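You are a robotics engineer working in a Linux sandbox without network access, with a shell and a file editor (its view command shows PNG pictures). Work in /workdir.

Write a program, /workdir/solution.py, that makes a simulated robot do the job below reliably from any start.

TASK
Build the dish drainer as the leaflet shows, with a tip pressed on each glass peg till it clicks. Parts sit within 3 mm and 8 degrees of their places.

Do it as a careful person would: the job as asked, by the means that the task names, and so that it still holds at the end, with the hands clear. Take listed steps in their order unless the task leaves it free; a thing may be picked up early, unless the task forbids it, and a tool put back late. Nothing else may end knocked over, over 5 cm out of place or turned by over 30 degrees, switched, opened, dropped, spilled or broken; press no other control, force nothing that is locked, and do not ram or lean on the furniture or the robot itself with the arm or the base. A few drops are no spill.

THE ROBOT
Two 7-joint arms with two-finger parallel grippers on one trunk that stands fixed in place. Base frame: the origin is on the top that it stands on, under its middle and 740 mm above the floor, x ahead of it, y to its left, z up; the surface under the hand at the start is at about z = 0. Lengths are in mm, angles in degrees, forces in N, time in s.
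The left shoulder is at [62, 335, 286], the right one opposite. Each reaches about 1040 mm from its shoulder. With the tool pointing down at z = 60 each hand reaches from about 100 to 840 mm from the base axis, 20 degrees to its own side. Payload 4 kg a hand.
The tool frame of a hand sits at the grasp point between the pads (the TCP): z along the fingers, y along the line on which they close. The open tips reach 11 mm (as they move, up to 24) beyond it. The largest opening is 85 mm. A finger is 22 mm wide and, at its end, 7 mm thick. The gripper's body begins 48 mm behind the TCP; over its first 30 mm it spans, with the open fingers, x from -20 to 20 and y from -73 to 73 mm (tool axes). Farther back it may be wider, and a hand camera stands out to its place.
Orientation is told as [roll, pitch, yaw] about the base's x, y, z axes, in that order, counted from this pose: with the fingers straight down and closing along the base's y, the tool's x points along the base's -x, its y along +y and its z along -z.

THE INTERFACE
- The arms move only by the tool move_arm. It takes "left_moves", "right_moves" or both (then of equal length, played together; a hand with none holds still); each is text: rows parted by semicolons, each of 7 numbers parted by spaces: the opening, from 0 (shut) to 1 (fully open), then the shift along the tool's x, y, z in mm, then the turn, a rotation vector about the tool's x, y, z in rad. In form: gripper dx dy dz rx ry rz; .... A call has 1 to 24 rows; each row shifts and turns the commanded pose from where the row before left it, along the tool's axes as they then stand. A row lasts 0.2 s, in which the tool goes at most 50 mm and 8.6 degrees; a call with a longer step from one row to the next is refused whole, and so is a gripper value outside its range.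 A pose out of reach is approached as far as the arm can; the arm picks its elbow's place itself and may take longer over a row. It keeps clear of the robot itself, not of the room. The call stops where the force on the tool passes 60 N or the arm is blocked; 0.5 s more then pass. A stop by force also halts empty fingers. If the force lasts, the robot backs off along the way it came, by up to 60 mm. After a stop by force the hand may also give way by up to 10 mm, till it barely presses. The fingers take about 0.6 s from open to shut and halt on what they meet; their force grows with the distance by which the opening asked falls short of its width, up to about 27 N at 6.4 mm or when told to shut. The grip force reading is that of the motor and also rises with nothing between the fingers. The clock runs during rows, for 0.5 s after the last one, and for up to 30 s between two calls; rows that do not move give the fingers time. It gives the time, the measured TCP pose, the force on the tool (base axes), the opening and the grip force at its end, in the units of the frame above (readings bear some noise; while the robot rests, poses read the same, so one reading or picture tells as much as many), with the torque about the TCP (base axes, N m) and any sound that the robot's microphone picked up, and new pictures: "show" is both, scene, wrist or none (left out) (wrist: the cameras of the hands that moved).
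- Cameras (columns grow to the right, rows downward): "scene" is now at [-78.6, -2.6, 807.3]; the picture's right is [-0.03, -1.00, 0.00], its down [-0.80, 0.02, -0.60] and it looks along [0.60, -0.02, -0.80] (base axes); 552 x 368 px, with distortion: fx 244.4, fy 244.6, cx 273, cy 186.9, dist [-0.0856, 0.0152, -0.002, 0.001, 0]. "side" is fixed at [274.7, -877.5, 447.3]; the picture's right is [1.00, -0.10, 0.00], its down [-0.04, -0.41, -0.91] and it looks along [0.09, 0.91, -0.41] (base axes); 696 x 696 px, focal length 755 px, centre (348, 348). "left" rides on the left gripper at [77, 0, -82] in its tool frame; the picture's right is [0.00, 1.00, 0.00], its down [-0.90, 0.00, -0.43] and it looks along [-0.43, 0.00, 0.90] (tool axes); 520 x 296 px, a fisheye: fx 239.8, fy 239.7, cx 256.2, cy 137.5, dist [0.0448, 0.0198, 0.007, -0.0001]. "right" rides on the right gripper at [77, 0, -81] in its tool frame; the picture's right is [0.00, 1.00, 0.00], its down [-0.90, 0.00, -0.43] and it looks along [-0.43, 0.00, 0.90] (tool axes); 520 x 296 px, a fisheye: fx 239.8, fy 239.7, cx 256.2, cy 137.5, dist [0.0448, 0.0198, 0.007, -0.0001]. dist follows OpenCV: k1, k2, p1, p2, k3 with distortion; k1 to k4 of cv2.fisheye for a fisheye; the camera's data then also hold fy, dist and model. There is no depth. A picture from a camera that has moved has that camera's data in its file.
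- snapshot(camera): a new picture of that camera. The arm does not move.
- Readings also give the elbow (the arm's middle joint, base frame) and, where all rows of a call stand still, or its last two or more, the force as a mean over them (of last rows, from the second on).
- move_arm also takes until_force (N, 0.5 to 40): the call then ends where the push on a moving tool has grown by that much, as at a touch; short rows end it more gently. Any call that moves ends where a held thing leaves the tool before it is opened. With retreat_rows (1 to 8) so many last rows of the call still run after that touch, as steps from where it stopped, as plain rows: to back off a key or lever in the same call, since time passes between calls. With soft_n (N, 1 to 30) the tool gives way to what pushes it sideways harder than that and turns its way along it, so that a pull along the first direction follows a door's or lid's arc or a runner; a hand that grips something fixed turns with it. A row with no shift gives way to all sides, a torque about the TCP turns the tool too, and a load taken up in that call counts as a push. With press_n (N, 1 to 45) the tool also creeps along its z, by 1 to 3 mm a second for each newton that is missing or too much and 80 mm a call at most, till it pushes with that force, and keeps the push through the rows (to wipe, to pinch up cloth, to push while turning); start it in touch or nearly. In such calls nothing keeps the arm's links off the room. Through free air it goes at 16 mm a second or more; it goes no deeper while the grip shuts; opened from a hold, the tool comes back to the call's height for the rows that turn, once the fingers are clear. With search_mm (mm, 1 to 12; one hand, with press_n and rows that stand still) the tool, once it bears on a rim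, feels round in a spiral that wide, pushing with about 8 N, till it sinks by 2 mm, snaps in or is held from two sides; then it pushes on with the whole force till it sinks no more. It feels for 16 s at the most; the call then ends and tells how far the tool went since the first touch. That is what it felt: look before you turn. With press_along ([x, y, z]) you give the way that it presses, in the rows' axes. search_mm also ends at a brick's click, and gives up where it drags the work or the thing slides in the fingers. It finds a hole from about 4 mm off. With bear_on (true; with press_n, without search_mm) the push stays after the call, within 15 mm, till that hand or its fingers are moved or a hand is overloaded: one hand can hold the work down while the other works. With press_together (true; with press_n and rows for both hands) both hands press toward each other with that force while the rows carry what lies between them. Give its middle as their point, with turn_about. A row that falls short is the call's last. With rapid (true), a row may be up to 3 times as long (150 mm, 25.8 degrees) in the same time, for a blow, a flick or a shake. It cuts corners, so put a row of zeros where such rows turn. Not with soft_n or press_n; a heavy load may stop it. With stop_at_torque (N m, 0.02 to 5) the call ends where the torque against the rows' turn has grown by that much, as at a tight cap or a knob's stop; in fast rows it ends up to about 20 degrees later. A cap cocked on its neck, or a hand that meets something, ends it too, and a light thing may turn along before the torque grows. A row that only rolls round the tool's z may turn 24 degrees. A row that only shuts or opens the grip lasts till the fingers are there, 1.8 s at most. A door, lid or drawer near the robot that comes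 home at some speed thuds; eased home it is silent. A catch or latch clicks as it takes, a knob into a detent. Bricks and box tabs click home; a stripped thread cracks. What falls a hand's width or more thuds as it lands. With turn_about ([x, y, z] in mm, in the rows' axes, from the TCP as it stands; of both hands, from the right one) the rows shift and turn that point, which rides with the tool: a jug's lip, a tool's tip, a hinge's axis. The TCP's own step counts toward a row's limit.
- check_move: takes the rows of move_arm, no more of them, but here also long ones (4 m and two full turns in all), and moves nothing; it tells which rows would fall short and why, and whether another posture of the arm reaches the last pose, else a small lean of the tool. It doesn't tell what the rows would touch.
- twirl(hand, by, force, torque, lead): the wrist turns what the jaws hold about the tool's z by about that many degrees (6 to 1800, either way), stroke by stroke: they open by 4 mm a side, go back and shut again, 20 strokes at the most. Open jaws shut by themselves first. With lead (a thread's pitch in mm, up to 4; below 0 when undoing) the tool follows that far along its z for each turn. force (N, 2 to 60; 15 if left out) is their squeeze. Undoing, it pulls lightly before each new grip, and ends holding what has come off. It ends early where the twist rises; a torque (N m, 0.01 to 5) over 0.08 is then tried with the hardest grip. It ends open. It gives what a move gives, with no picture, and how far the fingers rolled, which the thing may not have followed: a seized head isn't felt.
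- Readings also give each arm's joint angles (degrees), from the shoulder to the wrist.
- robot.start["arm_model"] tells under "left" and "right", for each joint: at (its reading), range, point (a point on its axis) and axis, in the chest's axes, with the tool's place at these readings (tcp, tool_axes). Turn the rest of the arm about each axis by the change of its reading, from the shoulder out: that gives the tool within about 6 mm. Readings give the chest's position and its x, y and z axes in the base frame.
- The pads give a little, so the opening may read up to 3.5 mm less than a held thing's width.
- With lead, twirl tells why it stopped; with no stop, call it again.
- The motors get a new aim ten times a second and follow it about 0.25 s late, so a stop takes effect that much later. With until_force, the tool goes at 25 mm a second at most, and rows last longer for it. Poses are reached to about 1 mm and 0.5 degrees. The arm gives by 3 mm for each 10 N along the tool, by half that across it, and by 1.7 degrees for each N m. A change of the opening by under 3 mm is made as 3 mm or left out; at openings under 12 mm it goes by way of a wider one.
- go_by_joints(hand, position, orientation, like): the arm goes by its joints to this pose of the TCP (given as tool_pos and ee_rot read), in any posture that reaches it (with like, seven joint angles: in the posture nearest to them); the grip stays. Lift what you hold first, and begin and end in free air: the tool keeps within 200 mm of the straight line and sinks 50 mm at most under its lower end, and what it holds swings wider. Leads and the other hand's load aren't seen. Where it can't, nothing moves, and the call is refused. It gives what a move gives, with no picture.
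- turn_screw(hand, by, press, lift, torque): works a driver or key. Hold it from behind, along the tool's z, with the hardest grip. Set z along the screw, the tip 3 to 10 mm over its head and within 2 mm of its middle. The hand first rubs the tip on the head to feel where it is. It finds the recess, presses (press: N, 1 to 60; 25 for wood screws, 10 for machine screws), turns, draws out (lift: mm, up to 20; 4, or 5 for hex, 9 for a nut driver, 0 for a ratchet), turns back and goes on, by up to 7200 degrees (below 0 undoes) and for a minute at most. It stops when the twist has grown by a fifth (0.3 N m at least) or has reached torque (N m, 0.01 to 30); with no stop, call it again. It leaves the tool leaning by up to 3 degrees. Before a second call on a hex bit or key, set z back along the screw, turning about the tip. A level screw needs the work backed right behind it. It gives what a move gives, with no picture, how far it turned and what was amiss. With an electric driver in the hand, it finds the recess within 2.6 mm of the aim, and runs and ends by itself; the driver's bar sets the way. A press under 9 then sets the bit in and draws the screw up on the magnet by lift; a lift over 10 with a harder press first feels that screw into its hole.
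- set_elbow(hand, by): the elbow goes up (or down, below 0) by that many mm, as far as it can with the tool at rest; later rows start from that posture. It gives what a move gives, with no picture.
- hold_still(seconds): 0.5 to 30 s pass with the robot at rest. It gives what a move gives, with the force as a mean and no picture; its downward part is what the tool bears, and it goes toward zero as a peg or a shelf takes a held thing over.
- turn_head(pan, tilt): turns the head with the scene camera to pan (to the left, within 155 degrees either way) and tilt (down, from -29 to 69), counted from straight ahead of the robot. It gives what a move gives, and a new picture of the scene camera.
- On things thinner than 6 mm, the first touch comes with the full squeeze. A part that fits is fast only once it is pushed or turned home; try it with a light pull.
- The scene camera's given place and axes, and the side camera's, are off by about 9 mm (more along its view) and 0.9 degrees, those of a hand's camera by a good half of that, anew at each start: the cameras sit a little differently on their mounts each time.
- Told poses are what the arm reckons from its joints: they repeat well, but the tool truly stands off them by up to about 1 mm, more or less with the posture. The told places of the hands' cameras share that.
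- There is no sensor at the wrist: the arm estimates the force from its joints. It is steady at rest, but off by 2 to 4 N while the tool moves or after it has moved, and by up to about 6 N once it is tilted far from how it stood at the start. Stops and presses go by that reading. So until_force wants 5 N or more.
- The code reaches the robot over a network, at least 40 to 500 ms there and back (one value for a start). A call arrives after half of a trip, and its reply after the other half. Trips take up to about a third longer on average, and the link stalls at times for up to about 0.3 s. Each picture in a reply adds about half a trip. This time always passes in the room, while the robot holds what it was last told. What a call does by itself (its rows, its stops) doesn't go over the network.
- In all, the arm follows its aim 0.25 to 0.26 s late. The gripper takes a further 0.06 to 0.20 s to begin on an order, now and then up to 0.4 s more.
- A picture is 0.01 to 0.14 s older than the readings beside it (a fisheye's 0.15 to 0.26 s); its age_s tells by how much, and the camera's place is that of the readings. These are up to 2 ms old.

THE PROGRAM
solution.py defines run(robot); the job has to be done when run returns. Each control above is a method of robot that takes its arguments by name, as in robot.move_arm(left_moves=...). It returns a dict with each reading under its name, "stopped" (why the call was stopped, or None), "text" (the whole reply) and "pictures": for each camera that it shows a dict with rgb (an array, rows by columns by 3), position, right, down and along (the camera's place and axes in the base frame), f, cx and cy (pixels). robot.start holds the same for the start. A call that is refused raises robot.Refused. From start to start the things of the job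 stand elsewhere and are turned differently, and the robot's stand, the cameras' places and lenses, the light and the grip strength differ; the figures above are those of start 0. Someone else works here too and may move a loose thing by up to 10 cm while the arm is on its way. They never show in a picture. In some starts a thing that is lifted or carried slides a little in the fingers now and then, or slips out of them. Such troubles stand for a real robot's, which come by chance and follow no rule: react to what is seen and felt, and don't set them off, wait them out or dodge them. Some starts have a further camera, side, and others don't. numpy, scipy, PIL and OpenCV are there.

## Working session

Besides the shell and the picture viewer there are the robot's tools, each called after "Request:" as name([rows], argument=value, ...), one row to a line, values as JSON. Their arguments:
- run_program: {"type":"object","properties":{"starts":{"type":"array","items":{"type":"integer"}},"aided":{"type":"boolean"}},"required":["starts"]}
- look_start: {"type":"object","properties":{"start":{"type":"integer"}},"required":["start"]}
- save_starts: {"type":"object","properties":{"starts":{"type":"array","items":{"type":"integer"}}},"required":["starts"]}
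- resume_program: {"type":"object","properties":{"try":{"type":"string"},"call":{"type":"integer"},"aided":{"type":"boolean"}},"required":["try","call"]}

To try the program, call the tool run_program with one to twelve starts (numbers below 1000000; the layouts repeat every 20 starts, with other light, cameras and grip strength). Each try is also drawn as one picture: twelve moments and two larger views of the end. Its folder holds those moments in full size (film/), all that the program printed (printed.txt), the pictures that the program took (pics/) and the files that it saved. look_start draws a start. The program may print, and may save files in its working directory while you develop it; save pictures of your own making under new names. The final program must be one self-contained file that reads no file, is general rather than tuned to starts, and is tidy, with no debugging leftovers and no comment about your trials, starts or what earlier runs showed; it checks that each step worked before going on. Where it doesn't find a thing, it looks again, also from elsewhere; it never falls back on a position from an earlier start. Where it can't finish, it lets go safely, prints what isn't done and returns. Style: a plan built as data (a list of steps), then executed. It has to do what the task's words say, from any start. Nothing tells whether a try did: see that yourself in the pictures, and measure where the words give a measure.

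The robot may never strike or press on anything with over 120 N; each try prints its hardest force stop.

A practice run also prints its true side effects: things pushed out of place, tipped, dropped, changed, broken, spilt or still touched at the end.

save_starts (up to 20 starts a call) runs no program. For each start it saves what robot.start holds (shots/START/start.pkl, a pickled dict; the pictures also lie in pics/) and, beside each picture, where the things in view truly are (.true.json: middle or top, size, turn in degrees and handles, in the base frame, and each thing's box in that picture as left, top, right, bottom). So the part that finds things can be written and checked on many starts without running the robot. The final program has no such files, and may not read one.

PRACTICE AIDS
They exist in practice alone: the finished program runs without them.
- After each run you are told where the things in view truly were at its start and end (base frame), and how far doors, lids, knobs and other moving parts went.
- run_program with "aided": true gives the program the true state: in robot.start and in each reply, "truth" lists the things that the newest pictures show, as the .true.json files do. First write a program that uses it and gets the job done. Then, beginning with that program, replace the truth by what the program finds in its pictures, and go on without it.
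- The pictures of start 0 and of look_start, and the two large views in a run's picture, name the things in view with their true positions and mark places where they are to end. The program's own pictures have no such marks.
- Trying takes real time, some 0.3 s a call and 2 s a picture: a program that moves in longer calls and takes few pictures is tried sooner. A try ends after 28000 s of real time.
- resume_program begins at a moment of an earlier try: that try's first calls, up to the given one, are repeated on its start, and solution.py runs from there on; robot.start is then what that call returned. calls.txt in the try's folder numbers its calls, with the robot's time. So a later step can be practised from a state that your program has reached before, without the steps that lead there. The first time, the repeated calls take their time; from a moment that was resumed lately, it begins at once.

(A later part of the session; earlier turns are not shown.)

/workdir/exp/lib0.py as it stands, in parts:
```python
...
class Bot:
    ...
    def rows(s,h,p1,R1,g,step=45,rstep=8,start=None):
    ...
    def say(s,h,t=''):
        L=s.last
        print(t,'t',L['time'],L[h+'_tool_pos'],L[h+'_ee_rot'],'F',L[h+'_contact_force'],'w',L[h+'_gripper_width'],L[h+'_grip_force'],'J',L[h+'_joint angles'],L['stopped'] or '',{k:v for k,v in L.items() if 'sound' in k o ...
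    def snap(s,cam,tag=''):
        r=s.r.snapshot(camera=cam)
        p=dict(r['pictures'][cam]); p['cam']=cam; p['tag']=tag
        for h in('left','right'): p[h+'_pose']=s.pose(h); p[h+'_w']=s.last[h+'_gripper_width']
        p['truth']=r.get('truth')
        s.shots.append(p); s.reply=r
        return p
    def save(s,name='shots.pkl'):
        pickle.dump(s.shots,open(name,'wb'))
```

View /workdir/v/m1.png

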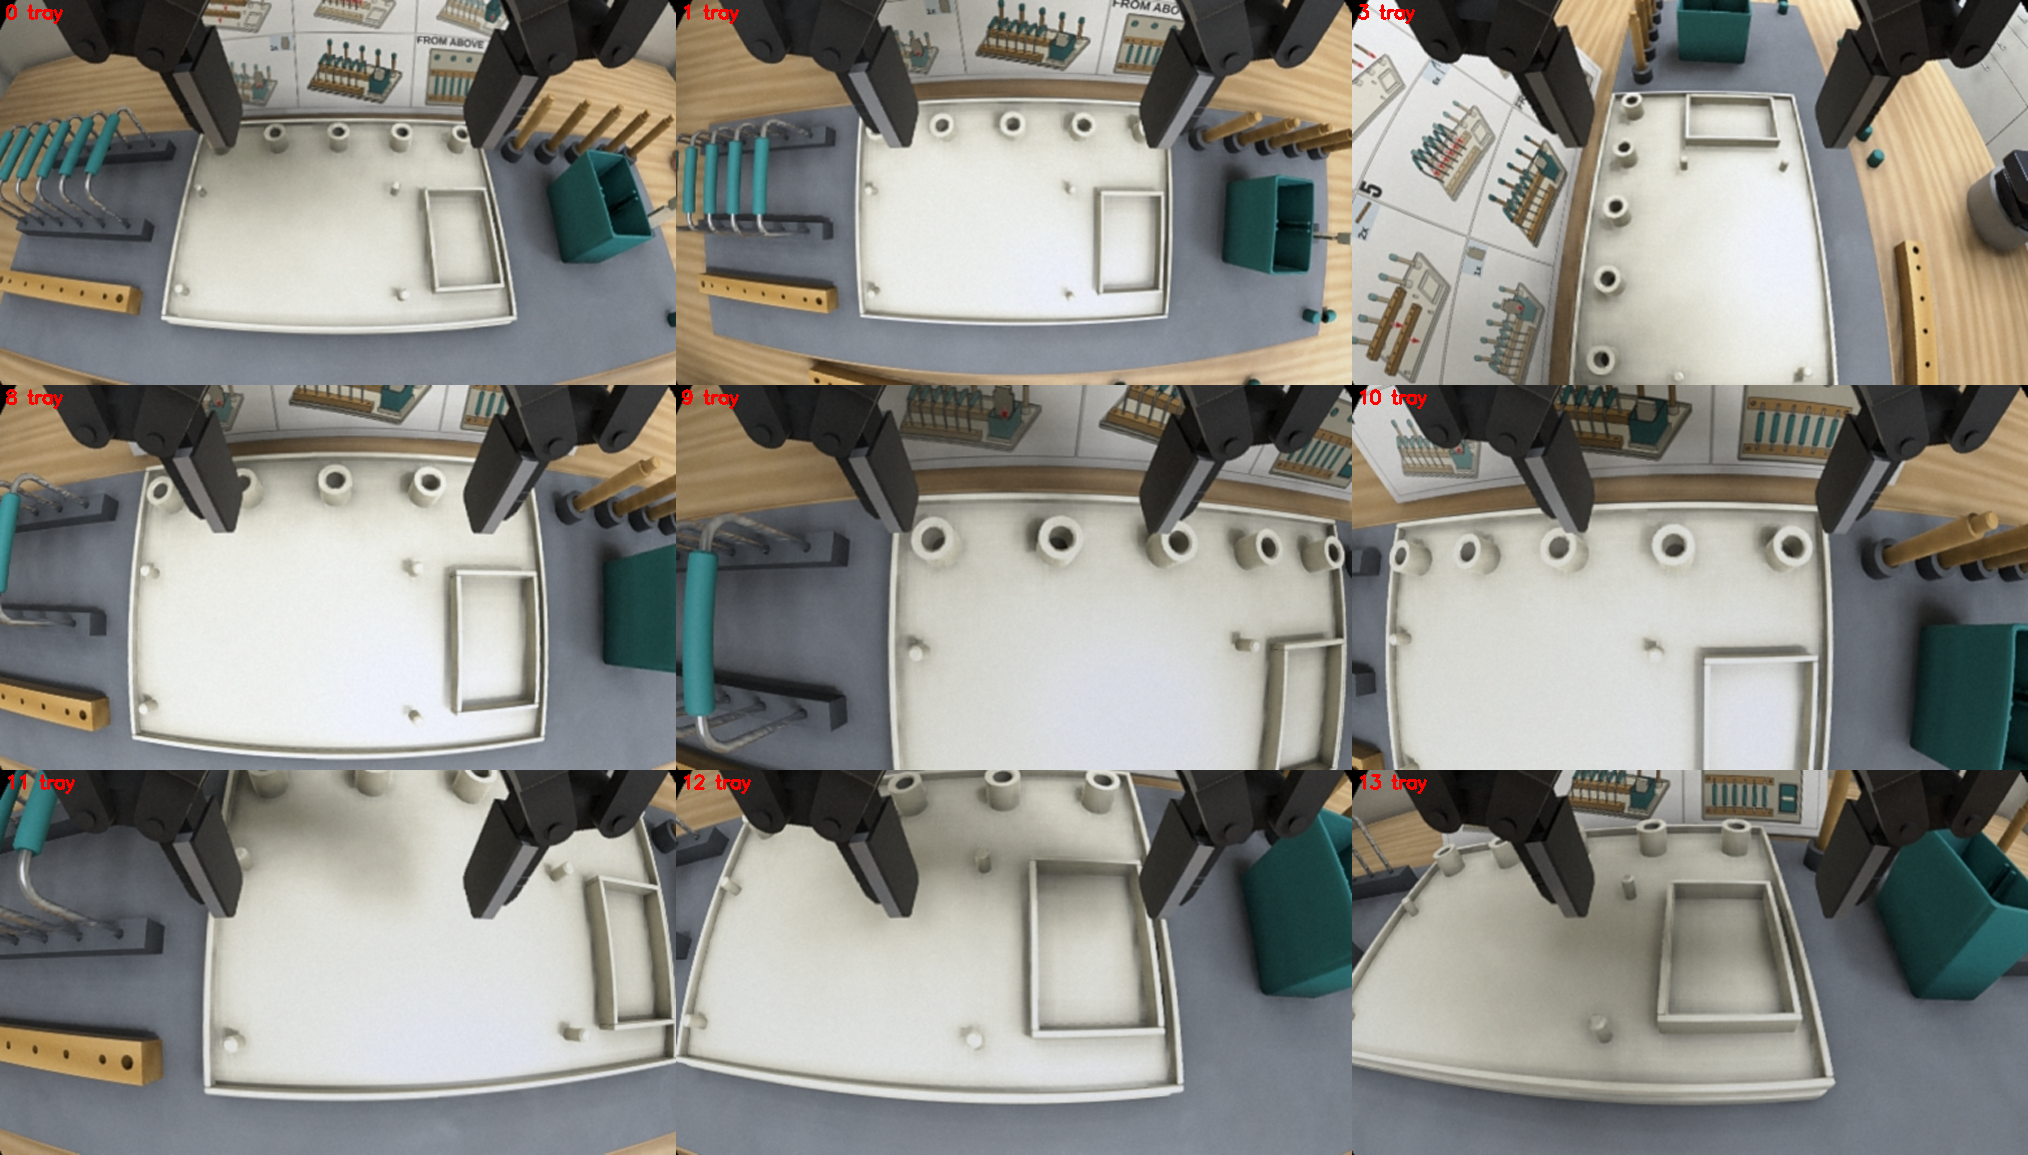

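View /workdir/v/m.png

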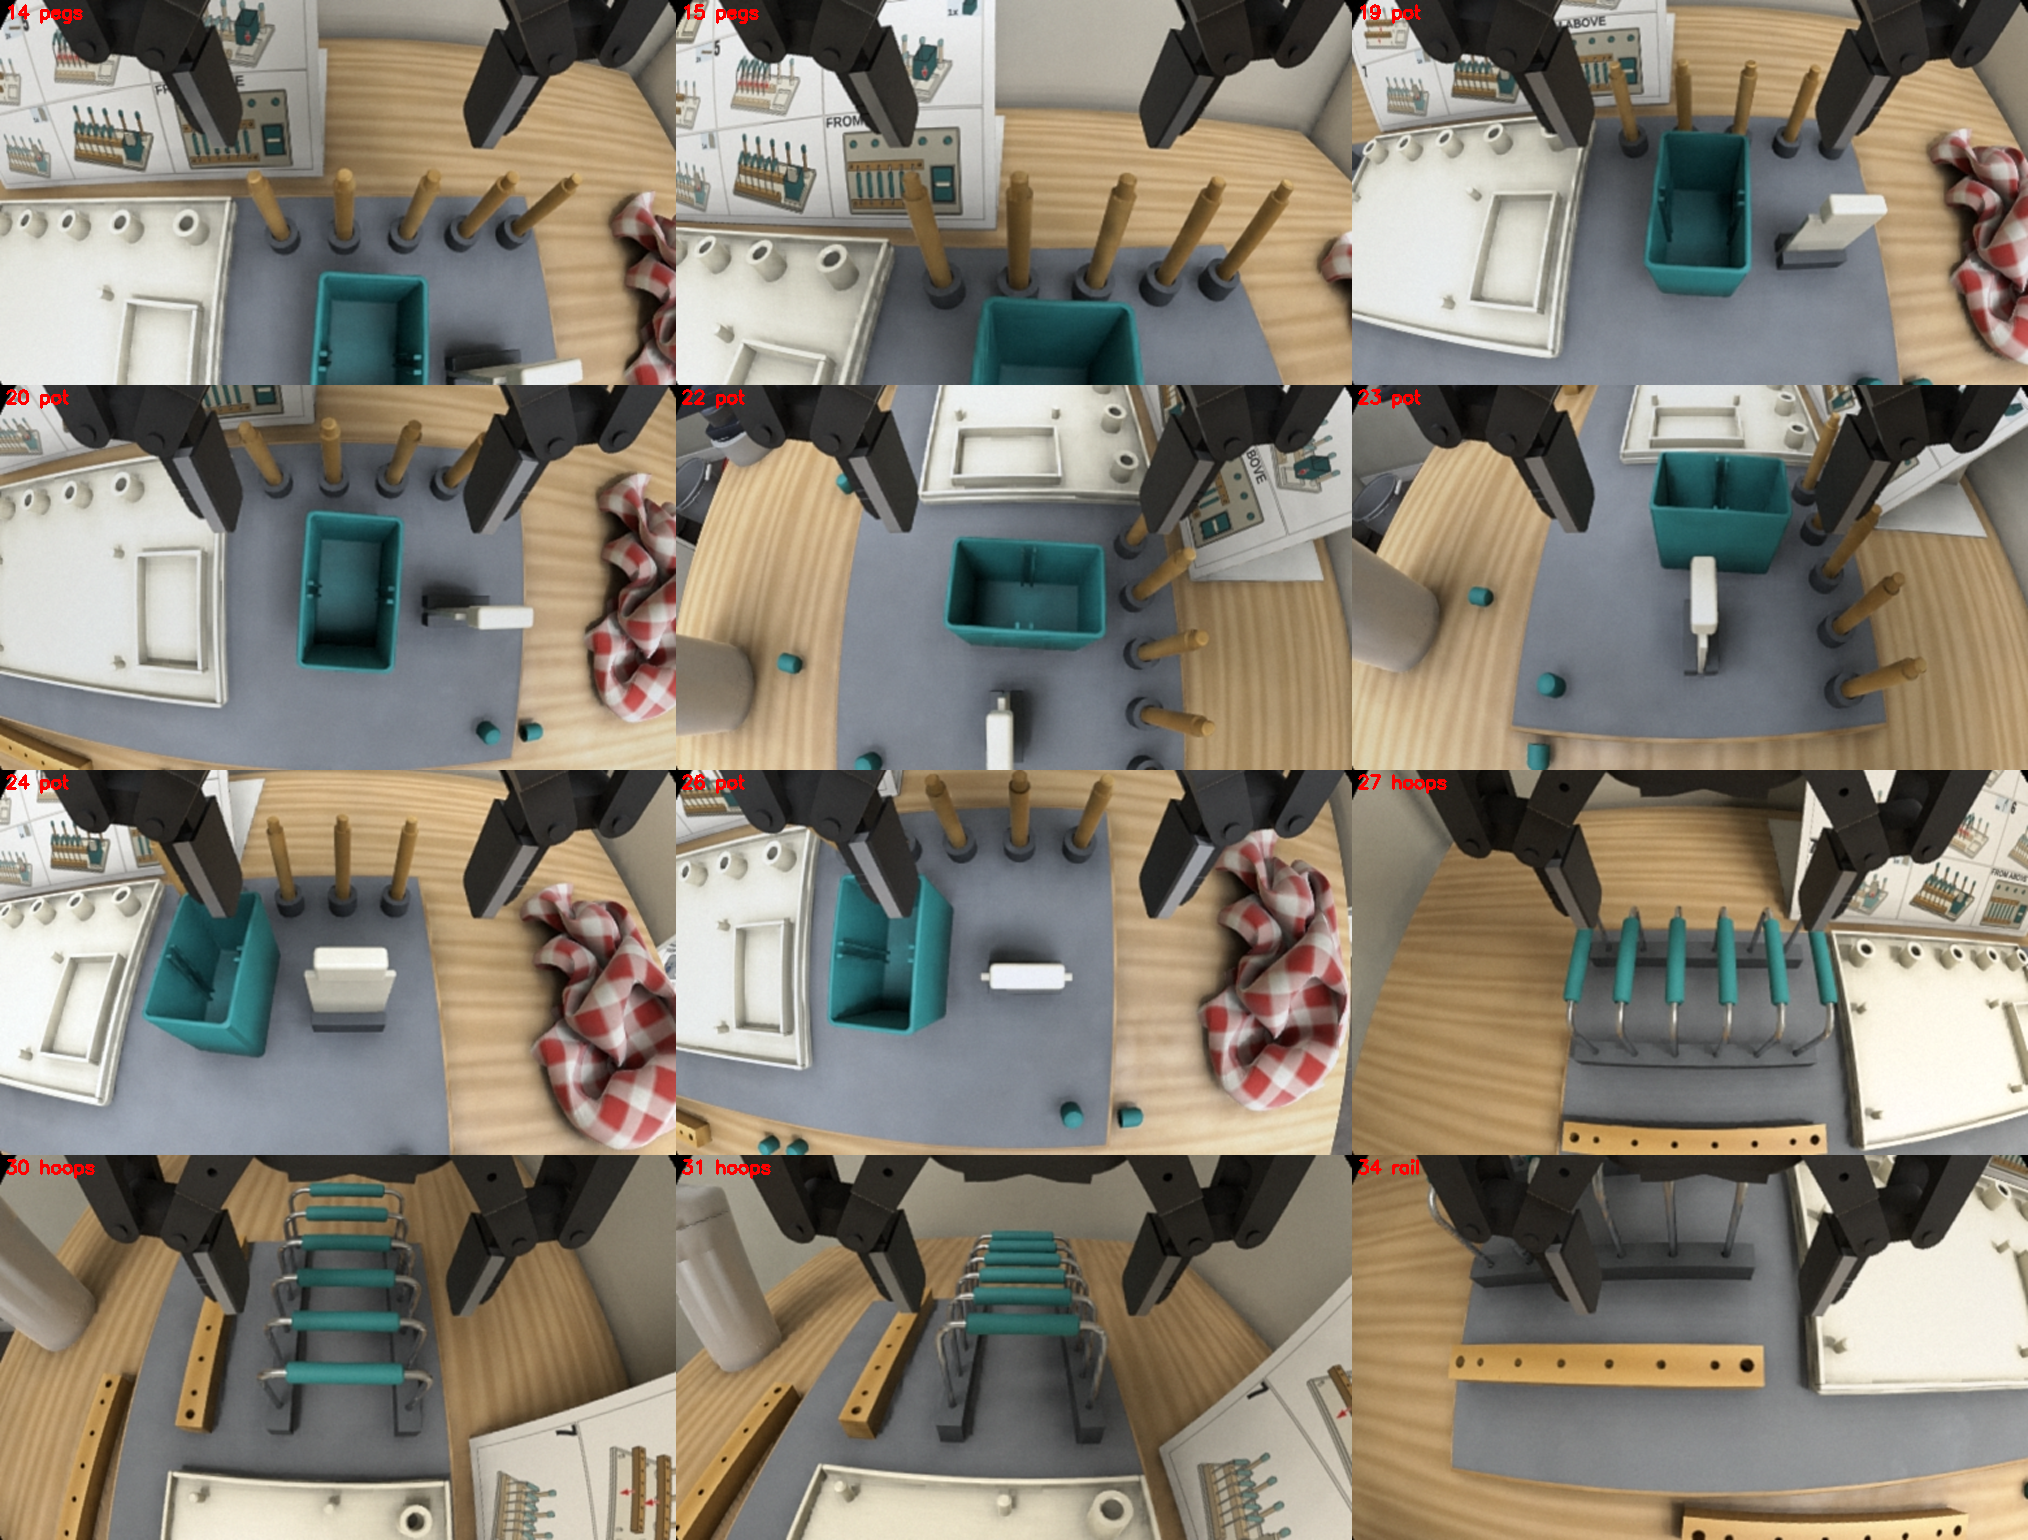

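```bash
cd /workdir; cat > pg.py <<'E'
import numpy as np, cv2, pickle
from scipy.spatial.transform import Rotation as Rot
def campose(p,d=np.zeros(6)):
    R=np.array([p['right'],p['down'],p['along']]).T
    U,_,V=np.linalg.svd(R); R=U@V
    return np.array(p['position'])+R@d[:3], R@Rot.from_rotvec(d[3:]).as_matrix()
def proj_c(p,X):
    r=np.hypot(X[...,0],X[...,1])+1e-9; th=np.arctan2(r,X[...,2]); k=p['dist']; t2=th*th
    td=th*(1+t2*(k[0]+t2*(k[1]+t2*(k[2]+t2*k[3]))))
    return np.stack([p['cx']+p['f']*td*X[...,0]/r,p['cy']+p['fy']*td*X[...,1]/r],-1)
def proj(p,P,d=np.zeros(6)):
    o,R=campose(p,d); return proj_c(p,(np.asarray(P,float)-o)@R)
def ray_c(p,uv):
    uv=np.asarray(uv,float); x=(uv[...,0]-p['cx'])/p['f']; y=(uv[...,1]-p['cy'])/p['fy']; td=np.hypot(x,y)+1e-12; th=td.copy(); k=p['dist']
    for _ in range(12):
        t2=th*th; th=td/(1+t2*(k[0]+t2*(k[1]+t2*(k[2]+t2*k[3]))))
    return np.stack([np.sin(th)*x/td,np.sin(th)*y/td,np.cos(th)],-1)
def ray(p,uv,d=np.zeros(6)):
    o,R=campose(p,d); return o,ray_c(p,uv)@R.T
def ortho(p,d,o,a,b,na,nb,s):
    # picture of plane o + i*a (cols) + j*b (rows), s px/mm
    I,J=np.meshgrid(np.arange(na*s)/s,np.arange(nb*s)/s)
    P=np.array(o,float)+I[...,None]*np.array(a)+J[...,None]*np.array(b)
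    uv=proj(p,P,d).astype(np.float32)
    return cv2.remap(np.ascontiguousarray(p['rgb'][:,:,::-1]),uv[...,0],uv[...,1],cv2.INTER_CUBIC)
E
cat > ba.py <<'E'
from pg import *
from scipy.optimize import least_squares
import sys
S=[s for s in pickle.load(open(sys.argv[1]+'/shots.pkl','rb')) if s['cam']!='scene']
sift=cv2.SIFT_create(contrastThreshold=0.02)
F=[]
for s in S:
    g=cv2.cvtColor(s['rgb'],cv2.COLOR_RGB2GRAY)
    m=(cv2.dilate((cv2.blur(g,(7,7))<50).astype(np.uint8),np.ones((9,9)))==0).astype(np.uint8)
    k,d=sift.detectAndCompute(g,m); F.append((np.array([q.pt for q in k])-0.25,d))
M=[]
bf=cv2.BFMatcher()
for i in range(len(S)):
    for j in range(i):
        mm=[a for a,b in bf.knnMatch(F[i][1],F[j][1],k=2) if a.distance<0.65*b.distance]
        if len(mm)<6: continue
        a=ray_c(S[i],F[i][0][[m.queryIdx for m in mm]]); b=ray_c(S[j],F[j][0][[m.trainIdx for m in mm]])
        if np.linalg.norm(S[i]['position']-S[j]['position'])<30: continue
        M.append((i,j,a,b))
def res(x,M):
    C=[campose(s,(x[:6] if s['cam']=='right' else x[6:])*[1,1,1,.01,.01,.01]) for s in S]
    out=[]
    for i,j,a,b in M:
        A=a@C[i][1].T;B=b@C[j][1].T;t=C[j][0]-C[i][0];t/=np.linalg.norm(t)
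        n1=np.cross(t,A);n2=np.cross(t,B)
        out.append((n1*B).sum(1)/np.sqrt((n1**2).sum(1)+(n2**2).sum(1))*240)
    return out
x=np.zeros(12)
for th,fs in((15,4),(5,1),(2,.5)):
    r=res(x,M); M=[(i,j,a[abs(e)<th],b[abs(e)<th]) for (i,j,a,b),e in zip(M,r)]
    o=least_squares(lambda x:np.concatenate(res(x,M)),x,loss='cauchy',f_scale=fs); x=o.x
    print(len(o.fun),np.median(abs(o.fun)),x.round(2))
pickle.dump({'right':x[:6]*[1,1,1,.01,.01,.01],'left':x[6:]*[1,1,1,.01,.01,.01]},open(sys.argv[1]+'/he.pkl','wb'))
E
time python3 ba.py runs/004_start0
cat > orth.py <<'E'
from pg import *
S=pickle.load(open('runs/004_start0/shots.pkl','rb')); H=pickle.load(open('runs/004_start0/he.pkl','rb'))
def tri(obs):
    rs=[]
    for i,u,v in obs:
        rs.append(ray(S[i],[u,v],H[S[i]['cam']]))
    A=sum(np.eye(3)-np.outer(r,r) for o,r in rs); b=sum((np.eye(3)-np.outer(r,r))@o for o,r in rs); P=np.linalg.solve(A,b)
    return P.round(1),[round(float(np.linalg.norm(np.cross(P-o,r))),1) for o,r in rs]
def m1(i,u,v,order=[0,1,3,8,9,10,11,12,13]):
    k=order.index(i); return i,519-((u-676*(k%3)+.5)/1.3-.5),295-((v-385*(k//3)+.5)/1.3-.5)
def m2(i,u,v): return m1(i,u,v,[14,15,19,20,22,23,24,26,27,30,31,34])
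if __name__=='__main__':
    print('sock3',tri([m1(0,338,131),m1(1,1012,123),m1(3,1615,206),m1(8,335,479),m1(12,1003,778)]))
    print('sock4',tri([m1(0,402,131),m1(1,1083,125),m1(3,1624,148),m1(8,429,481),m1(10,1672,545)]))
    print('pinFR',tri([m1(0,403,293),m1(1,1070,294),m1(3,1786,164),m1(8,419,716),m1(11,580,1032),m1(12,974,1039)]))
    print('pinBR',tri([m1(0,396,185),m1(1,1072,187),m1(3,1684,160),m1(8,419,566),m1(11,566,868),m1(9,1254,644)]))
    print('pinBL',tri([m1(0,198,188),m1(1,869,188),m1(8,146,570),m1(9,915,651)]))
    print('corner FR',tri([m1(0,516,320),m1(1,1168,317),m1(3,1794,94),m1(8,546,739),m1(12,1183,1085),m1(13,1834,1081)]))
    print('corner FL',tri([m1(0,162,317),m1(1,860,316),m1(8,132,738),m1(11,204,1088)]))
    print('corner BR',tri([m1(3,1613,93),m2(14,235,198),m2(15,891,240)]))
    print('frame FL',tri([m1(0,432,291),m1(1,1099,293),m1(3,1778,141),m1(12,1032,1035),m1(13,1659,1018)]))
    print('frame BL',tri([m1(0,426,188),m1(1,1099,191),m1(3,1686,140),m1(12,1031,860),m1(13,1668,882)]))
    print('frame BR',tri([m1(0,485,188),m1(1,1162,192),m1(3,1686,96),m1(12,1138,861),m1(13,1769,882)]))
    print('peg1 top',tri([m2(14,344,174),m2(15,1019,177),m2(19,1683,63),m2(20,329,424)]))
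    print('cup1 top',tri([m2(14,284,232),m2(15,946,284),m2(20,278,479)]))
    print('board corner',tri([m2(23,1513,723),m2(26,1108,1143)]))
    print('board corner2',tri([m2(23,1886,722),m2(26,1110,811),m2(24,419,877)]))
    print('board corner3',tri([m2(34,1451,1468),m2(30,166,1240)]))
    print('rack',tri([m2(30,267,1425),m2(31,937,1425),m2(34,1752,1270)]),tri([m2(30,292,1425),m2(31,964,1425),m2(34,1752,1245)]),tri([m2(30,422,1427),m2(31,1103,1426)]))
E
python3 orth.py
```

```text
13442 0.4451060832743785 [ 4.02  1.24  6.65 -0.43  0.29 -0.13 -0.77  2.9  -9.4  -0.5   1.21 -1.07]
11793 0.3554242590769004 [ 4.51  0.67  7.05 -0.62  0.16 -0.05  1.58  2.66 -9.42 -0.53  0.55 -1.06]
10800 0.32122108447108333 [ 4.49  0.63  7.07 -0.63  0.16 -0.04  1.9   2.7  -9.46 -0.52  0.47 -1.06]
sock3 (array([471. ,  -3.6,  27.6]), [14.5, 14.9, 7.7, 14.7, 50.0])
sock4 (array([463.5, -53.1,  40.5]), [1.2, 0.8, 1.1, 0.5, 0.2])
pinFR (array([306.3, -43.5,  30.2]), [0.2, 1.6, 3.4, 1.5, 1.2, 0.4])
pinBR (array([406. , -43.8,  32.8]), [0.0, 1.0, 1.9, 0.6, 0.2, 0.6])
pinBL (array([406. , 150. ,  30.4]), [0.2, 1.0, 0.9, 0.1])
corner FR (array([ 278.6, -144.7,   29.1]), [2.0, 1.0, 2.1, 1.6, 2.4, 0.6])
corner FL (array([278.9, 164.7,  29.9]), [1.0, 0.8, 0.9, 2.0])
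corner BR (array([ 492.8, -146.7,   24.8]), [0.7, 0.7, 1.0])
frame FL (array([308.2, -69.7,  31.1]), [1.9, 1.1, 0.4, 0.6, 1.4])
frame BL (array([403.4, -70. ,  31.7]), [2.5, 0.9, 1.9, 0.9, 1.5])
frame BR (array([ 404.1, -132.7,   32.3]), [0.8, 0.9, 1.7, 0.7, 0.9])
peg1 top (array([ 463.3, -236.3,  106.3]), [0.4, 0.4, 0.3, 0.3])
cup1 top (array([ 467.1, -188.9,   13.3]), [0.5, 0.0, 0.6])
board corner (array([ 222.3, -403.9,   22.6]), [0.2, 0.2])
board corner2 (array([ 498.7, -406.2,   14. ]), [0.7, 1.7, 1.2])
board corner3 (array([224.6, 386.7,  56.4]), [2.0, 2.0])
rack (array([355.2, 206.6,  28.6]), [1.2, 0.7, 0.6]) (array([374.5, 206.5,  29.5]), [1.8, 0.5, 1.5]) (array([473.8, 208.2,  26.3]), [1.0, 1.0])
real	0m46.:00s
user	1m3.809s
sys	0m2.777s
```

```bash
cd /workdir; cat > exp/e3.py <<'E'
def run(robot):
    b=Bot(robot); h='right'
    def mv(rows,**kw):
        b.last=robot.move_arm(right_moves=rows,**kw); print(rows[:40],'->',b.last['time'],b.last[h+'_tool_pos'],b.last[h+'_ee_rot'],b.last[h+'_contact_force'],b.last[h+'_gripper_width'],b.last[h+'_grip_force'],b.last['stopped'] or '')
    def sn():
        p=robot.snapshot(camera=h)['pictures'][h]; print('   cam',p['position'],p['along'],p['age_s'])
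    b.last=robot.go_by_joints(hand=h,position=[400,-100,250],orientation=[0,0,-90]); b.say(h,'joints'); print(b.last['text'][:100])
    sn(); b.last=robot.hold_still(seconds=1); b.say(h,'hold'); sn()
    mv('1 0 0 0 0 0 0'); mv('1 0 0 0 0 0 0')
    mv('1 0 0 40 0 0 0'); sn(); sn(); mv('1 0 0 0 0 0 0'); sn()
    for i in range(4): mv('1 0.3 0 0 0 0 0')
    for i in range(4): mv('1 -0.3 0 0 0 0 0')
    for i in range(3): mv('1 0 0.5 0 0 0 0')
    for i in range(3): mv('1 0 -1 0 0 0 0')
    for i in range(3): mv('1 0 0 5 0 0 0')
    for i in range(3): mv('1 0 0 0 0.004 0 0')
    for i in range(2): mv('1 0 0 10 0 0 0',until_force=6)
    mv('1 0 0 -40 0 0 0;1 0 0 -15 0 0 0')
    for g in (0.8,0.6,0.4,0.3,0.2,0.1,0,0.3): mv('%.2f 0 0 0 0 0 0'%g); b.snap(h,'g')
    b.last=robot.go_by_joints(hand=h,position=[400,0,250],orientation=[0,0,-45],like=[40,20,0,90,0,70,90]); b.say(h,'joints')
    b.last=robot.go_by_joints(hand=h,position=[400,0,250],orientation=[0,0,-45],like=[80,30,50,90,-20,70,120]); b.say(h,'joints')
    for i in range(3): mv('0.3 0 0 20 0 0 0'); b.say(h)
    print(robot.check_move(right_moves='0.3 0 0 -900 0 0 0'))
    b.save()
E
cat exp/lib0.py exp/e3.py > solution.py
```

```text
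(no output)
```

Request:
run_program(starts=[7])

```text
start 7: the program ran to its end; ended at 45 s after 56 calls; force stops 0; side effects: none; picture: runs/005_start7/film.png
truly, at the start (base frame, mm): bamboo rail middle [196.0, 384.0, 22.0], turned -84.0 degrees; bamboo rail middle [247.0, 433.0, 22.0], turned -89.0 degrees; plate hoop middle [365.0, 442.0, 60.0], turned -90.0 degrees; plate hoop middle [365.0, 408.0, 60.0], turned -90.0 degrees; plate hoop middle [365.0, 374.0, 60.0], turned -90.0 degrees; plate hoop middle [365.0, 340.0, 60.0], turned -90.0 degrees; plate hoop middle [365.0, 306.0, 60.0], turned -90.0 degrees; plate hoop middle [365.0, 272.0, 60.0], turned -90.0 degrees; glass peg middle [413.0, -140.0, 60.0], turned -90.0 degrees; glass peg middle [413.0, -187.0, 60.0], turned -90.0 degrees; glass peg middle [413.0, -234.0, 60.0], turned -90.0 degrees; glass peg middle [413.0, -281.0, 60.0], turned -90.0 degrees; glass peg middle [413.0, -328.0, 60.0], turned -90.0 degrees; cutlery pot middle [240.0, -378.0, 47.0], turned -35.0 degrees; pot divider middle [308.0, -285.0, 58.0], turned -90.0 degrees; peg tip middle [104.0, 143.0, 10.0], turned -47.0 degrees
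truly, at the end (base frame, mm): bamboo rail middle [196.0, 384.0, 22.0], turned -84.0 degrees; bamboo rail middle [247.0, 433.0, 22.0], turned -89.0 degrees; plate hoop middle [365.0, 442.0, 60.0], turned -90.0 degrees; plate hoop middle [365.0, 408.0, 60.0], turned -90.0 degrees; plate hoop middle [365.0, 374.0, 60.0], turned -90.0 degrees; plate hoop middle [365.0, 340.0, 60.0], turned -90.0 degrees; plate hoop middle [365.0, 306.0, 60.0], turned -90.0 degrees; plate hoop middle [365.0, 272.0, 60.0], turned -90.0 degrees; glass peg middle [413.0, -140.0, 60.0], turned -90.0 degrees; glass peg middle [413.0, -187.0, 60.0], turned -90.0 degrees; glass peg middle [413.0, -234.0, 60.0], turned -90.0 degrees; glass peg middle [413.0, -281.0, 60.0], turned -90.0 degrees; glass peg middle [413.0, -328.0, 60.0], turned -90.0 degrees; cutlery pot middle [240.0, -378.0, 47.0], turned -35.0 degrees; pot divider middle [308.0, -285.0, 58.0], turned -90.0 degrees; peg tip middle [104.0, 143.0, 10.0], turned -47.0 degrees
0.1, -90.0] [-0.4, 0.9, 2.2] 85.3 0.0 
1 0 0 0 0.004 0 0 -> 25.0 [398.6, -100.4, 194.7] [-0.6, 0.1, -90.0] [-0.3, 0.9, 2.2] 85.3 0.1 
1 0 0 10 0 0 0 -> 26.0 [398.4, -100.0, 185.3] [-0.6, 0.1, -90.0] [1.2, -0.1, 4.3] 85.3 0.0 
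1 0 0 10 0 0 0 -> 26.9 [398.5, -100.3, 175.1] [-0.6, 0.0, -90.1] [-0.2, -1.4, 3.1] 85.3 0.0 
1 0 0 -40 0 0 0;1 0 0 -15 0 0 0 -> 27.9 [398.9, -100.0, 230.0] [-0.5, 0.2, -90.0] [-0.3, 0.2, 1.8] 85.3 0.1 
0.80 0 0 0 0 0 0 -> 28.9 [398.8, -100.0, 230.0] [-0.5, 0.1, -90.0] [-0.7, -0.1, 1.6] 68.1 0.0 
0.60 0 0 0 0 0 0 -> 30.0 [398.8, -100.0, 230.0] [-0.5, 0.1, -90.0] [-0.7, -0.2, 1.5] 51.2 0.1 
0.40 0 0 0 0 0 0 -> 31.2 [398.8, -100.0, 230.0] [-0.5, 0.1, -90.0] [-0.7, -0.2, 1.6] 34.1 0.0 
0.30 0 0 0 0 0 0 -> 32.3 [398.8, -100.0, 229.9] [-0.5, 0.1, -90.0] [-0.6, -0.2, 1.7] 25.2 0.1 
0.20 0 0 0 0 0 0 -> 33.6 [398.8, -100.0, 229.9] [-0.5, 0.1, -90.0] [-0.7, -0.2, 1.6] 17.2 0.0 
0.10 0 0 0 0 0 0 -> 34.7 [398.8, -100.0, 229.9] [-0.5, 0.1, -90.0] [-0.7, -0.2, 1.5] 8.3 0.1 
0.00 0 0 0 0 0 0 -> 35.8 [398.8, -100.0, 229.9] [-0.5, 0.1, -90.0] [-0.7, -0.1, 1.6] 0.0 29.5 
0.30 0 0 0 0 0 0 -> 36.9 [398.8, -100.0, 229.9] [-0.5, 0.1, -90.0] [-0.6, -0.1, 1.6] 26.0 0.1 
joints t 39.4 [400.4, 0.2, 249.8] [-0.1, 0.0, -45.2] F [-0.7, -1.6, 2.4] w 26.0 0.0 J [45.2, 25.2, 1.8, 84.8, -0.8, 70.2, 91.6]  
joints t 42.1 [399.8, -0.4, 249.7] [-0.2, 0.0, -45.2] F [-0.7, -1.9, 1.2] w 26.0 0.1 J [73.2, 29.7, 46.5, 86.0, -21.9, 74.0, 110.5]  
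0.3 0 0 20 0 0 0 -> 42.9 [400.2, 0.2, 230.1] [-0.3, 0.0, -45.2] [0.0, -2.7, 2.4] 26.0 0.1 
 t 42.9 [400.2, 0.2, 230.1] [-0.3, 0.0, -45.2] F [0.0, -2.7, 2.4] w 26.0 0.1 J [72.6, 30.7, 45.4, 88.0, -22.5, 71.1, 111.1]  
0.3 0 0 20 0 0 0 -> 43.7 [400.4, -0.1, 210.4] [-0.2, 0.0, -45.2] [-0.2, -2.9, 1.5] 26.0 0.0 
 t 43.7 [400.4, -0.1, 210.4] [-0.2, 0.0, -45.2] F [-0.2, -2.9, 1.5] w 26.0 0.0 J [71.9, 31.7, 44.3, 90.2, -23.3, 67.9, 111.9]  
0.3 0 0 20 0 0 0 -> 44.5 [400.0, -0.6, 189.8] [-0.2, 0.0, -45.2] [-1.1, 0.2, 2.9] 26.0 0.1 
 t 44.5 [400.0, -0.6, 189.8] [-0.2, 0.0, -45.2] F [-1.1, 0.2, 2.9] w 26.0 0.1 J [72.2, 33.4, 44.7, 92.2, -25.2, 65.2, 113.5]  
{'stopped': None, 'text': 'right hand would fall short: row 1 (row 1: joint 6 at its end (1 is at the shoulder); short by 597.0 mm and 0.0 degrees; no clear posture reaches the last pose from here)', 'right hand would fall short': 'row 1 (row 1: joint 6 at its end (1 is at the shoulder); short by 597.0 mm and 0.0 degrees; no clear posture reaches the last pose from here)', 'pictures': {}}
```

```bash
cd /workdir; cut -c1-330 $(ls -d runs/* | tail -1)/printed.txt
```

```text
joints t 4.3 [400.3, -99.6, 250.5] [-0.1, 0.1, -90.1] F [-0.2, 0.1, 1.7] w 85.3 0.0 J [62.2, 19.1, 38.3, 97.9, -12.8, 67.4, 69.4]  
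time: 4.3
left_tool_pos: [458.6, 290.8, 250.8]
left_ee_rot: [-0.1, 0.0, 0.1]
left_contact_force: [-0
   cam [400.3 -22.3 331.7] [-0.0013 -0.427  -0.9043] 0.193
hold t 6.0 [400.4, -99.6, 250.4] [-0.1, 0.1, -90.0] F [0.0, 0.1, 1.8] w 85.3 0.2 J [62.2, 19.1, 38.3, 97.9, -12.8, 67.4, 69.5]  
   cam [400.3 -22.2 331.6] [-9.000e-04 -4.272e-01 -9.042e-01] 0.175
1 0 0 0 0 0 0 -> 6.8 [400.4, -99.6, 250.4] [-0.1, 0.1, -90.0] [-0.1, 0.2, 1.8] 85.3 0.0 
1 0 0 0 0 0 0 -> 7.6 [400.4, -99.6, 250.4] [-0.1, 0.1, -90.0] [-0.1, 0.1, 1.8] 85.3 0.1 
1 0 0 40 0 0 0 -> 8.4 [400.3, -100.4, 210.1] [-0.1, 0.1, -90.1] [-1.7, -0.5, 3.7] 85.3 0.1 
   cam [399.9 -23.1 290.9] [-0.0022 -0.4284 -0.9036] 0.174
   cam [399.7 -23.  291. ] [-0.0013 -0.4279 -0.9039] 0.184
1 0 0 0 0 0 0 -> 9.4 [399.7, -100.6, 209.8] [-0.1, 0.1, -90.0] [-1.8, -0.6, 3.3] 85.3 0.0 
   cam [399.5 -23.  291.3] [-8.000e-04 -4.273e-01 -9.041e-01] 0.175
1 0.3 0 0 0 0 0 -> 10.3 [399.4, -99.3, 210.0] [-0.1, 0.1, -90.0] [-1.0, 0.1, 3.1] 85.3 0.1 
1 0.3 0 0 0 0 0 -> 11.0 [399.4, -99.4, 209.9] [-0.1, 0.1, -90.0] [-0.9, 0.1, 3.2] 85.3 0.1 
1 0.3 0 0 0 0 0 -> 11.8 [399.4, -99.4, 210.0] [-0.1, 0.1, -90.0] [-0.9, 0.1, 3.2] 85.3 0.1 
1 0.3 0 0 0 0 0 -> 12.6 [399.4, -99.4, 210.0] [-0.1, 0.1, -90.0] [-0.9, 0.1, 3.2] 85.3 0.2 
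1 -0.3 0 0 0 0 0 -> 13.4 [399.4, -99.4, 210.0] [-0.1, 0.1, -90.0] [-0.9, 0.1, 3.1] 85.3 0.0 
1 -0.3 0 0 0 0 0 -> 14.1 [399.4, -99.4, 210.0] [-0.1, 0.1, -90.0] [-0.9, 0.1, 3.1] 85.3 0.0 
1 -0.3 0 0 0 0 0 -> 14.9 [399.4, -99.4, 210.0] [-0.1, 0.1, -90.0] [-0.9, 0.1, 3.2] 85.3 0.0 
1 -0.3 0 0 0 0 0 -> 15.7 [399.4, -99.4, 210.0] [-0.1, 0.1, -90.0] [-1.0, 0.1, 3.2] 85.3 0.1 
1 0 0.5 0 0 0 0 -> 16.5 [400.7, -100.4, 209.8] [-0.1, 0.1, -90.0] [-1.5, 0.3, 2.7] 85.3 0.0 
1 0 0.5 0 0 0 0 -> 17.2 [400.6, -100.4, 209.7] [-0.1, 0.1, -90.0] [-1.5, 0.2, 2.8] 85.3 0.0 
1 0 0.5 0 0 0 0 -> 18.0 [401.7, -100.5, 209.9] [-0.1, 0.1, -90.0] [-1.9, -0.5, 3.0] 85.3 0.1 
1 0 -1 0 0 0 0 -> 18.8 [400.6, -100.4, 209.7] [-0.1, 0.1, -90.0] [-0.4, -1.6, 2.5] 85.3 0.0 
1 0 -1 0 0 0 0 -> 19.6 [399.6, -100.5, 209.6] [-0.1, 0.1, -90.0] [-0.4, -1.7, 2.4] 85.3 0.1 
1 0 -1 0 0 0 0 -> 20.3 [398.5, -100.2, 209.9] [-0.1, 0.1, -90.0] [-0.4, -1.4, 2.4] 85.3 0.1 
1 0 0 5 0 0 0 -> 21.1 [398.6, -100.3, 204.9] [-0.1, 0.1, -90.0] [-2.0, -1.7, 2.5] 85.3 0.1 
1 0 0 5 0 0 0 -> 21.9 [398.7, -100.2, 199.9] [-0.1, 0.1, -90.0] [-2.6, -1.2, 3.0] 85.3 0.1 
1 0 0 5 0 0 0 -> 22.7 [398.5, -100.4, 194.7] [-0.1, 0.1, -90.0] [-0.5, 0.6, 2.6] 85.3 0.0 
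1 0 0 0 0.004 0 0 -> 23.4 [398.5, -100.4, 194.7] [-0.1, 0.1, -90.0] [-0.4, 0.7, 2.9] 85.3 0.1 
1 0 0 0 0.004 0 0 -> 24.2 [398.6, -100.3, 194.7] [-0.6, 0.1, -90.0] [-0.4, 0.9, 2.2] 85.3 0.0 
1 0 0 0 0.004 0 0 -> 25.0 [398.6, -100.4, 194.7] [-0.6, 0.1, -90.0] [-0.3, 0.9, 2.2] 85.3 0.1 
1 0 0 10 0 0 0 -> 26.0 [398.4, -100.0, 185.3] [-0.6, 0.1, -90.0] [1.2, -0.1, 4.3] 85.3 0.0 
1 0 0 10 0 0 0 -> 26.9 [398.5, -100.3, 175.1] [-0.6, 0.0, -90.1] [-0.2, -1.4, 3.1] 85.3 0.0 
1 0 0 -40 0 0 0;1 0 0 -15 0 0 0 -> 27.9 [398.9, -100.0, 230.0] [-0.5, 0.2, -90.0] [-0.3, 0.2, 1.8] 85.3 0.1 
0.80 0 0 0 0 0 0 -> 28.9 [398.8, -100.0, 230.0] [-0.5, 0.1, -90.0] [-0.7, -0.1, 1.6] 68.1 0.0 
0.60 0 0 0 0 0 0 -> 30.0 [398.8, -100.0, 230.0] [-0.5, 0.1, -90.0] [-0.7, -0.2, 1.5] 51.2 0.1 
0.40 0 0 0 0 0 0 -> 31.2 [398.8, -100.0, 230.0] [-0.5, 0.1, -90.0] [-0.7, -0.2, 1.6] 34.1 0.0 
0.30 0 0 0 0 0 0 -> 32.3 [398.8, -100.0, 229.9] [-0.5, 0.1, -90.0] [-0.6, -0.2, 1.7] 25.2 0.1 
0.20 0 0 0 0 0 0 -> 33.6 [398.8, -100.0, 229.9] [-0.5, 0.1, -90.0] [-0.7, -0.2, 1.6] 17.2 0.0 
0.10 0 0 0 0 0 0 -> 34.7 [398.8, -100.0, 229.9] [-0.5, 0.1, -90.0] [-0.7, -0.2, 1.5] 8.3 0.1 
0.00 0 0 0 0 0 0 -> 35.8 [398.8, -100.0, 229.9] [-0.5, 0.1, -90.0] [-0.7, -0.1, 1.6] 0.0 29.5 
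0.30 0 0 0 0 0 0 -> 36.9 [398.8, -100.0, 229.9] [-0.5, 0.1, -90.0] [-0.6, -0.1, 1.6] 26.0 0.1 
joints t 39.4 [400.4, 0.2, 249.8] [-0.1, 0.0, -45.2] F [-0.7, -1.6, 2.4] w 26.0 0.0 J [45.2, 25.2, 1.8, 84.8, -0.8, 70.2, 91.6]  
joints t 42.1 [399.8, -0.4, 249.7] [-0.2, 0.0, -45.2] F [-0.7, -1.9, 1.2] w 26.0 0.1 J [73.2, 29.7, 46.5, 86.0, -21.9, 74.0, 110.5]  
0.3 0 0 20 0 0 0 -> 42.9 [400.2, 0.2, 230.1] [-0.3, 0.0, -45.2] [0.0, -2.7, 2.4] 26.0 0.1 
 t 42.9 [400.2, 0.2, 230.1] [-0.3, 0.0, -45.2] F [0.0, -2.7, 2.4] w 26.0 0.1 J [72.6, 30.7, 45.4, 88.0, -22.5, 71.1, 111.1]  
0.3 0 0 20 0 0 0 -> 43.7 [400.4, -0.1, 210.4] [-0.2, 0.0, -45.2] [-0.2, -2.9, 1.5] 26.0 0.0 
 t 43.7 [400.4, -0.1, 210.4] [-0.2, 0.0, -45.2] F [-0.2, -2.9, 1.5] w 26.0 0.0 J [71.9, 31.7, 44.3, 90.2, -23.3, 67.9, 111.9]  
0.3 0 0 20 0 0 0 -> 44.5 [400.0, -0.6, 189.8] [-0.2, 0.0, -45.2] [-1.1, 0.2, 2.9] 26.0 0.1 
 t 44.5 [400.0, -0.6, 189.8] [-0.2, 0.0, -45.2] F [-1.1, 0.2, 2.9] w 26.0 0.1 J [72.2, 33.4, 44.7, 92.2, -25.2, 65.2, 113.5]  
{'stopped': None, 'text': 'right hand would fall short: row 1 (row 1: joint 6 at its end (1 is at the shoulder); short by 597.0 mm and 0.0 degrees; no clear posture reaches the last pose from here)', 'right hand would fall short': 'row 1 (row 1: joint 6 at its end (1 is at the shoulder); short by 597.0 mm and 0.0 degrees; no cle
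```

```bash
cd /workdir; cat > crop.py <<'E'
import pickle,cv2,numpy as np
def crops(lst,out='v/m.png',cols=4,W=480,H=400):
    ims=[]
    for im,u,v,s in lst:
        M=np.array([[s,0,W/2-u*s],[0,s,H/2-v*s]],float)
        ims.append(cv2.warpAffine(np.ascontiguousarray(im[:,:,::-1]),M,(W,H),flags=cv2.INTER_CUBIC))
    while len(ims)%cols: ims.append(ims[0]*0)
    cv2.imwrite(out,np.vstack([np.hstack(ims[i:i+cols]) for i in range(0,len(ims),cols)]))
E
python3 - <<'E'
from crop import *
S=pickle.load(open('runs/004_start0/shots.pkl','rb')); A=pickle.load(open('runs/003_start0/shots.pkl','rb'))
f=lambda s:s['rgb'][::-1,::-1]
sd=lambda s:pickle.load(open(f'shots/{s}/start.pkl','rb'))['pictures']['side']['rgb']
crops([(f(S[9]),295,120,9),(f(S[13]),320,215,4),(f(S[20]),270,160,3.2),(f(A[9]),455,120,7),
(sd(3),400,520,2.6),(sd(14),220,642,10),(sd(3),235,620,10),(f(S[34]),280,160,6),
(f(S[31]),265,165,3.2),(sd(3),250,470,3),(f(S[22]),270,160,3.6),(f(S[26]),270,160,5)])
E
```

```text
(no output)
```

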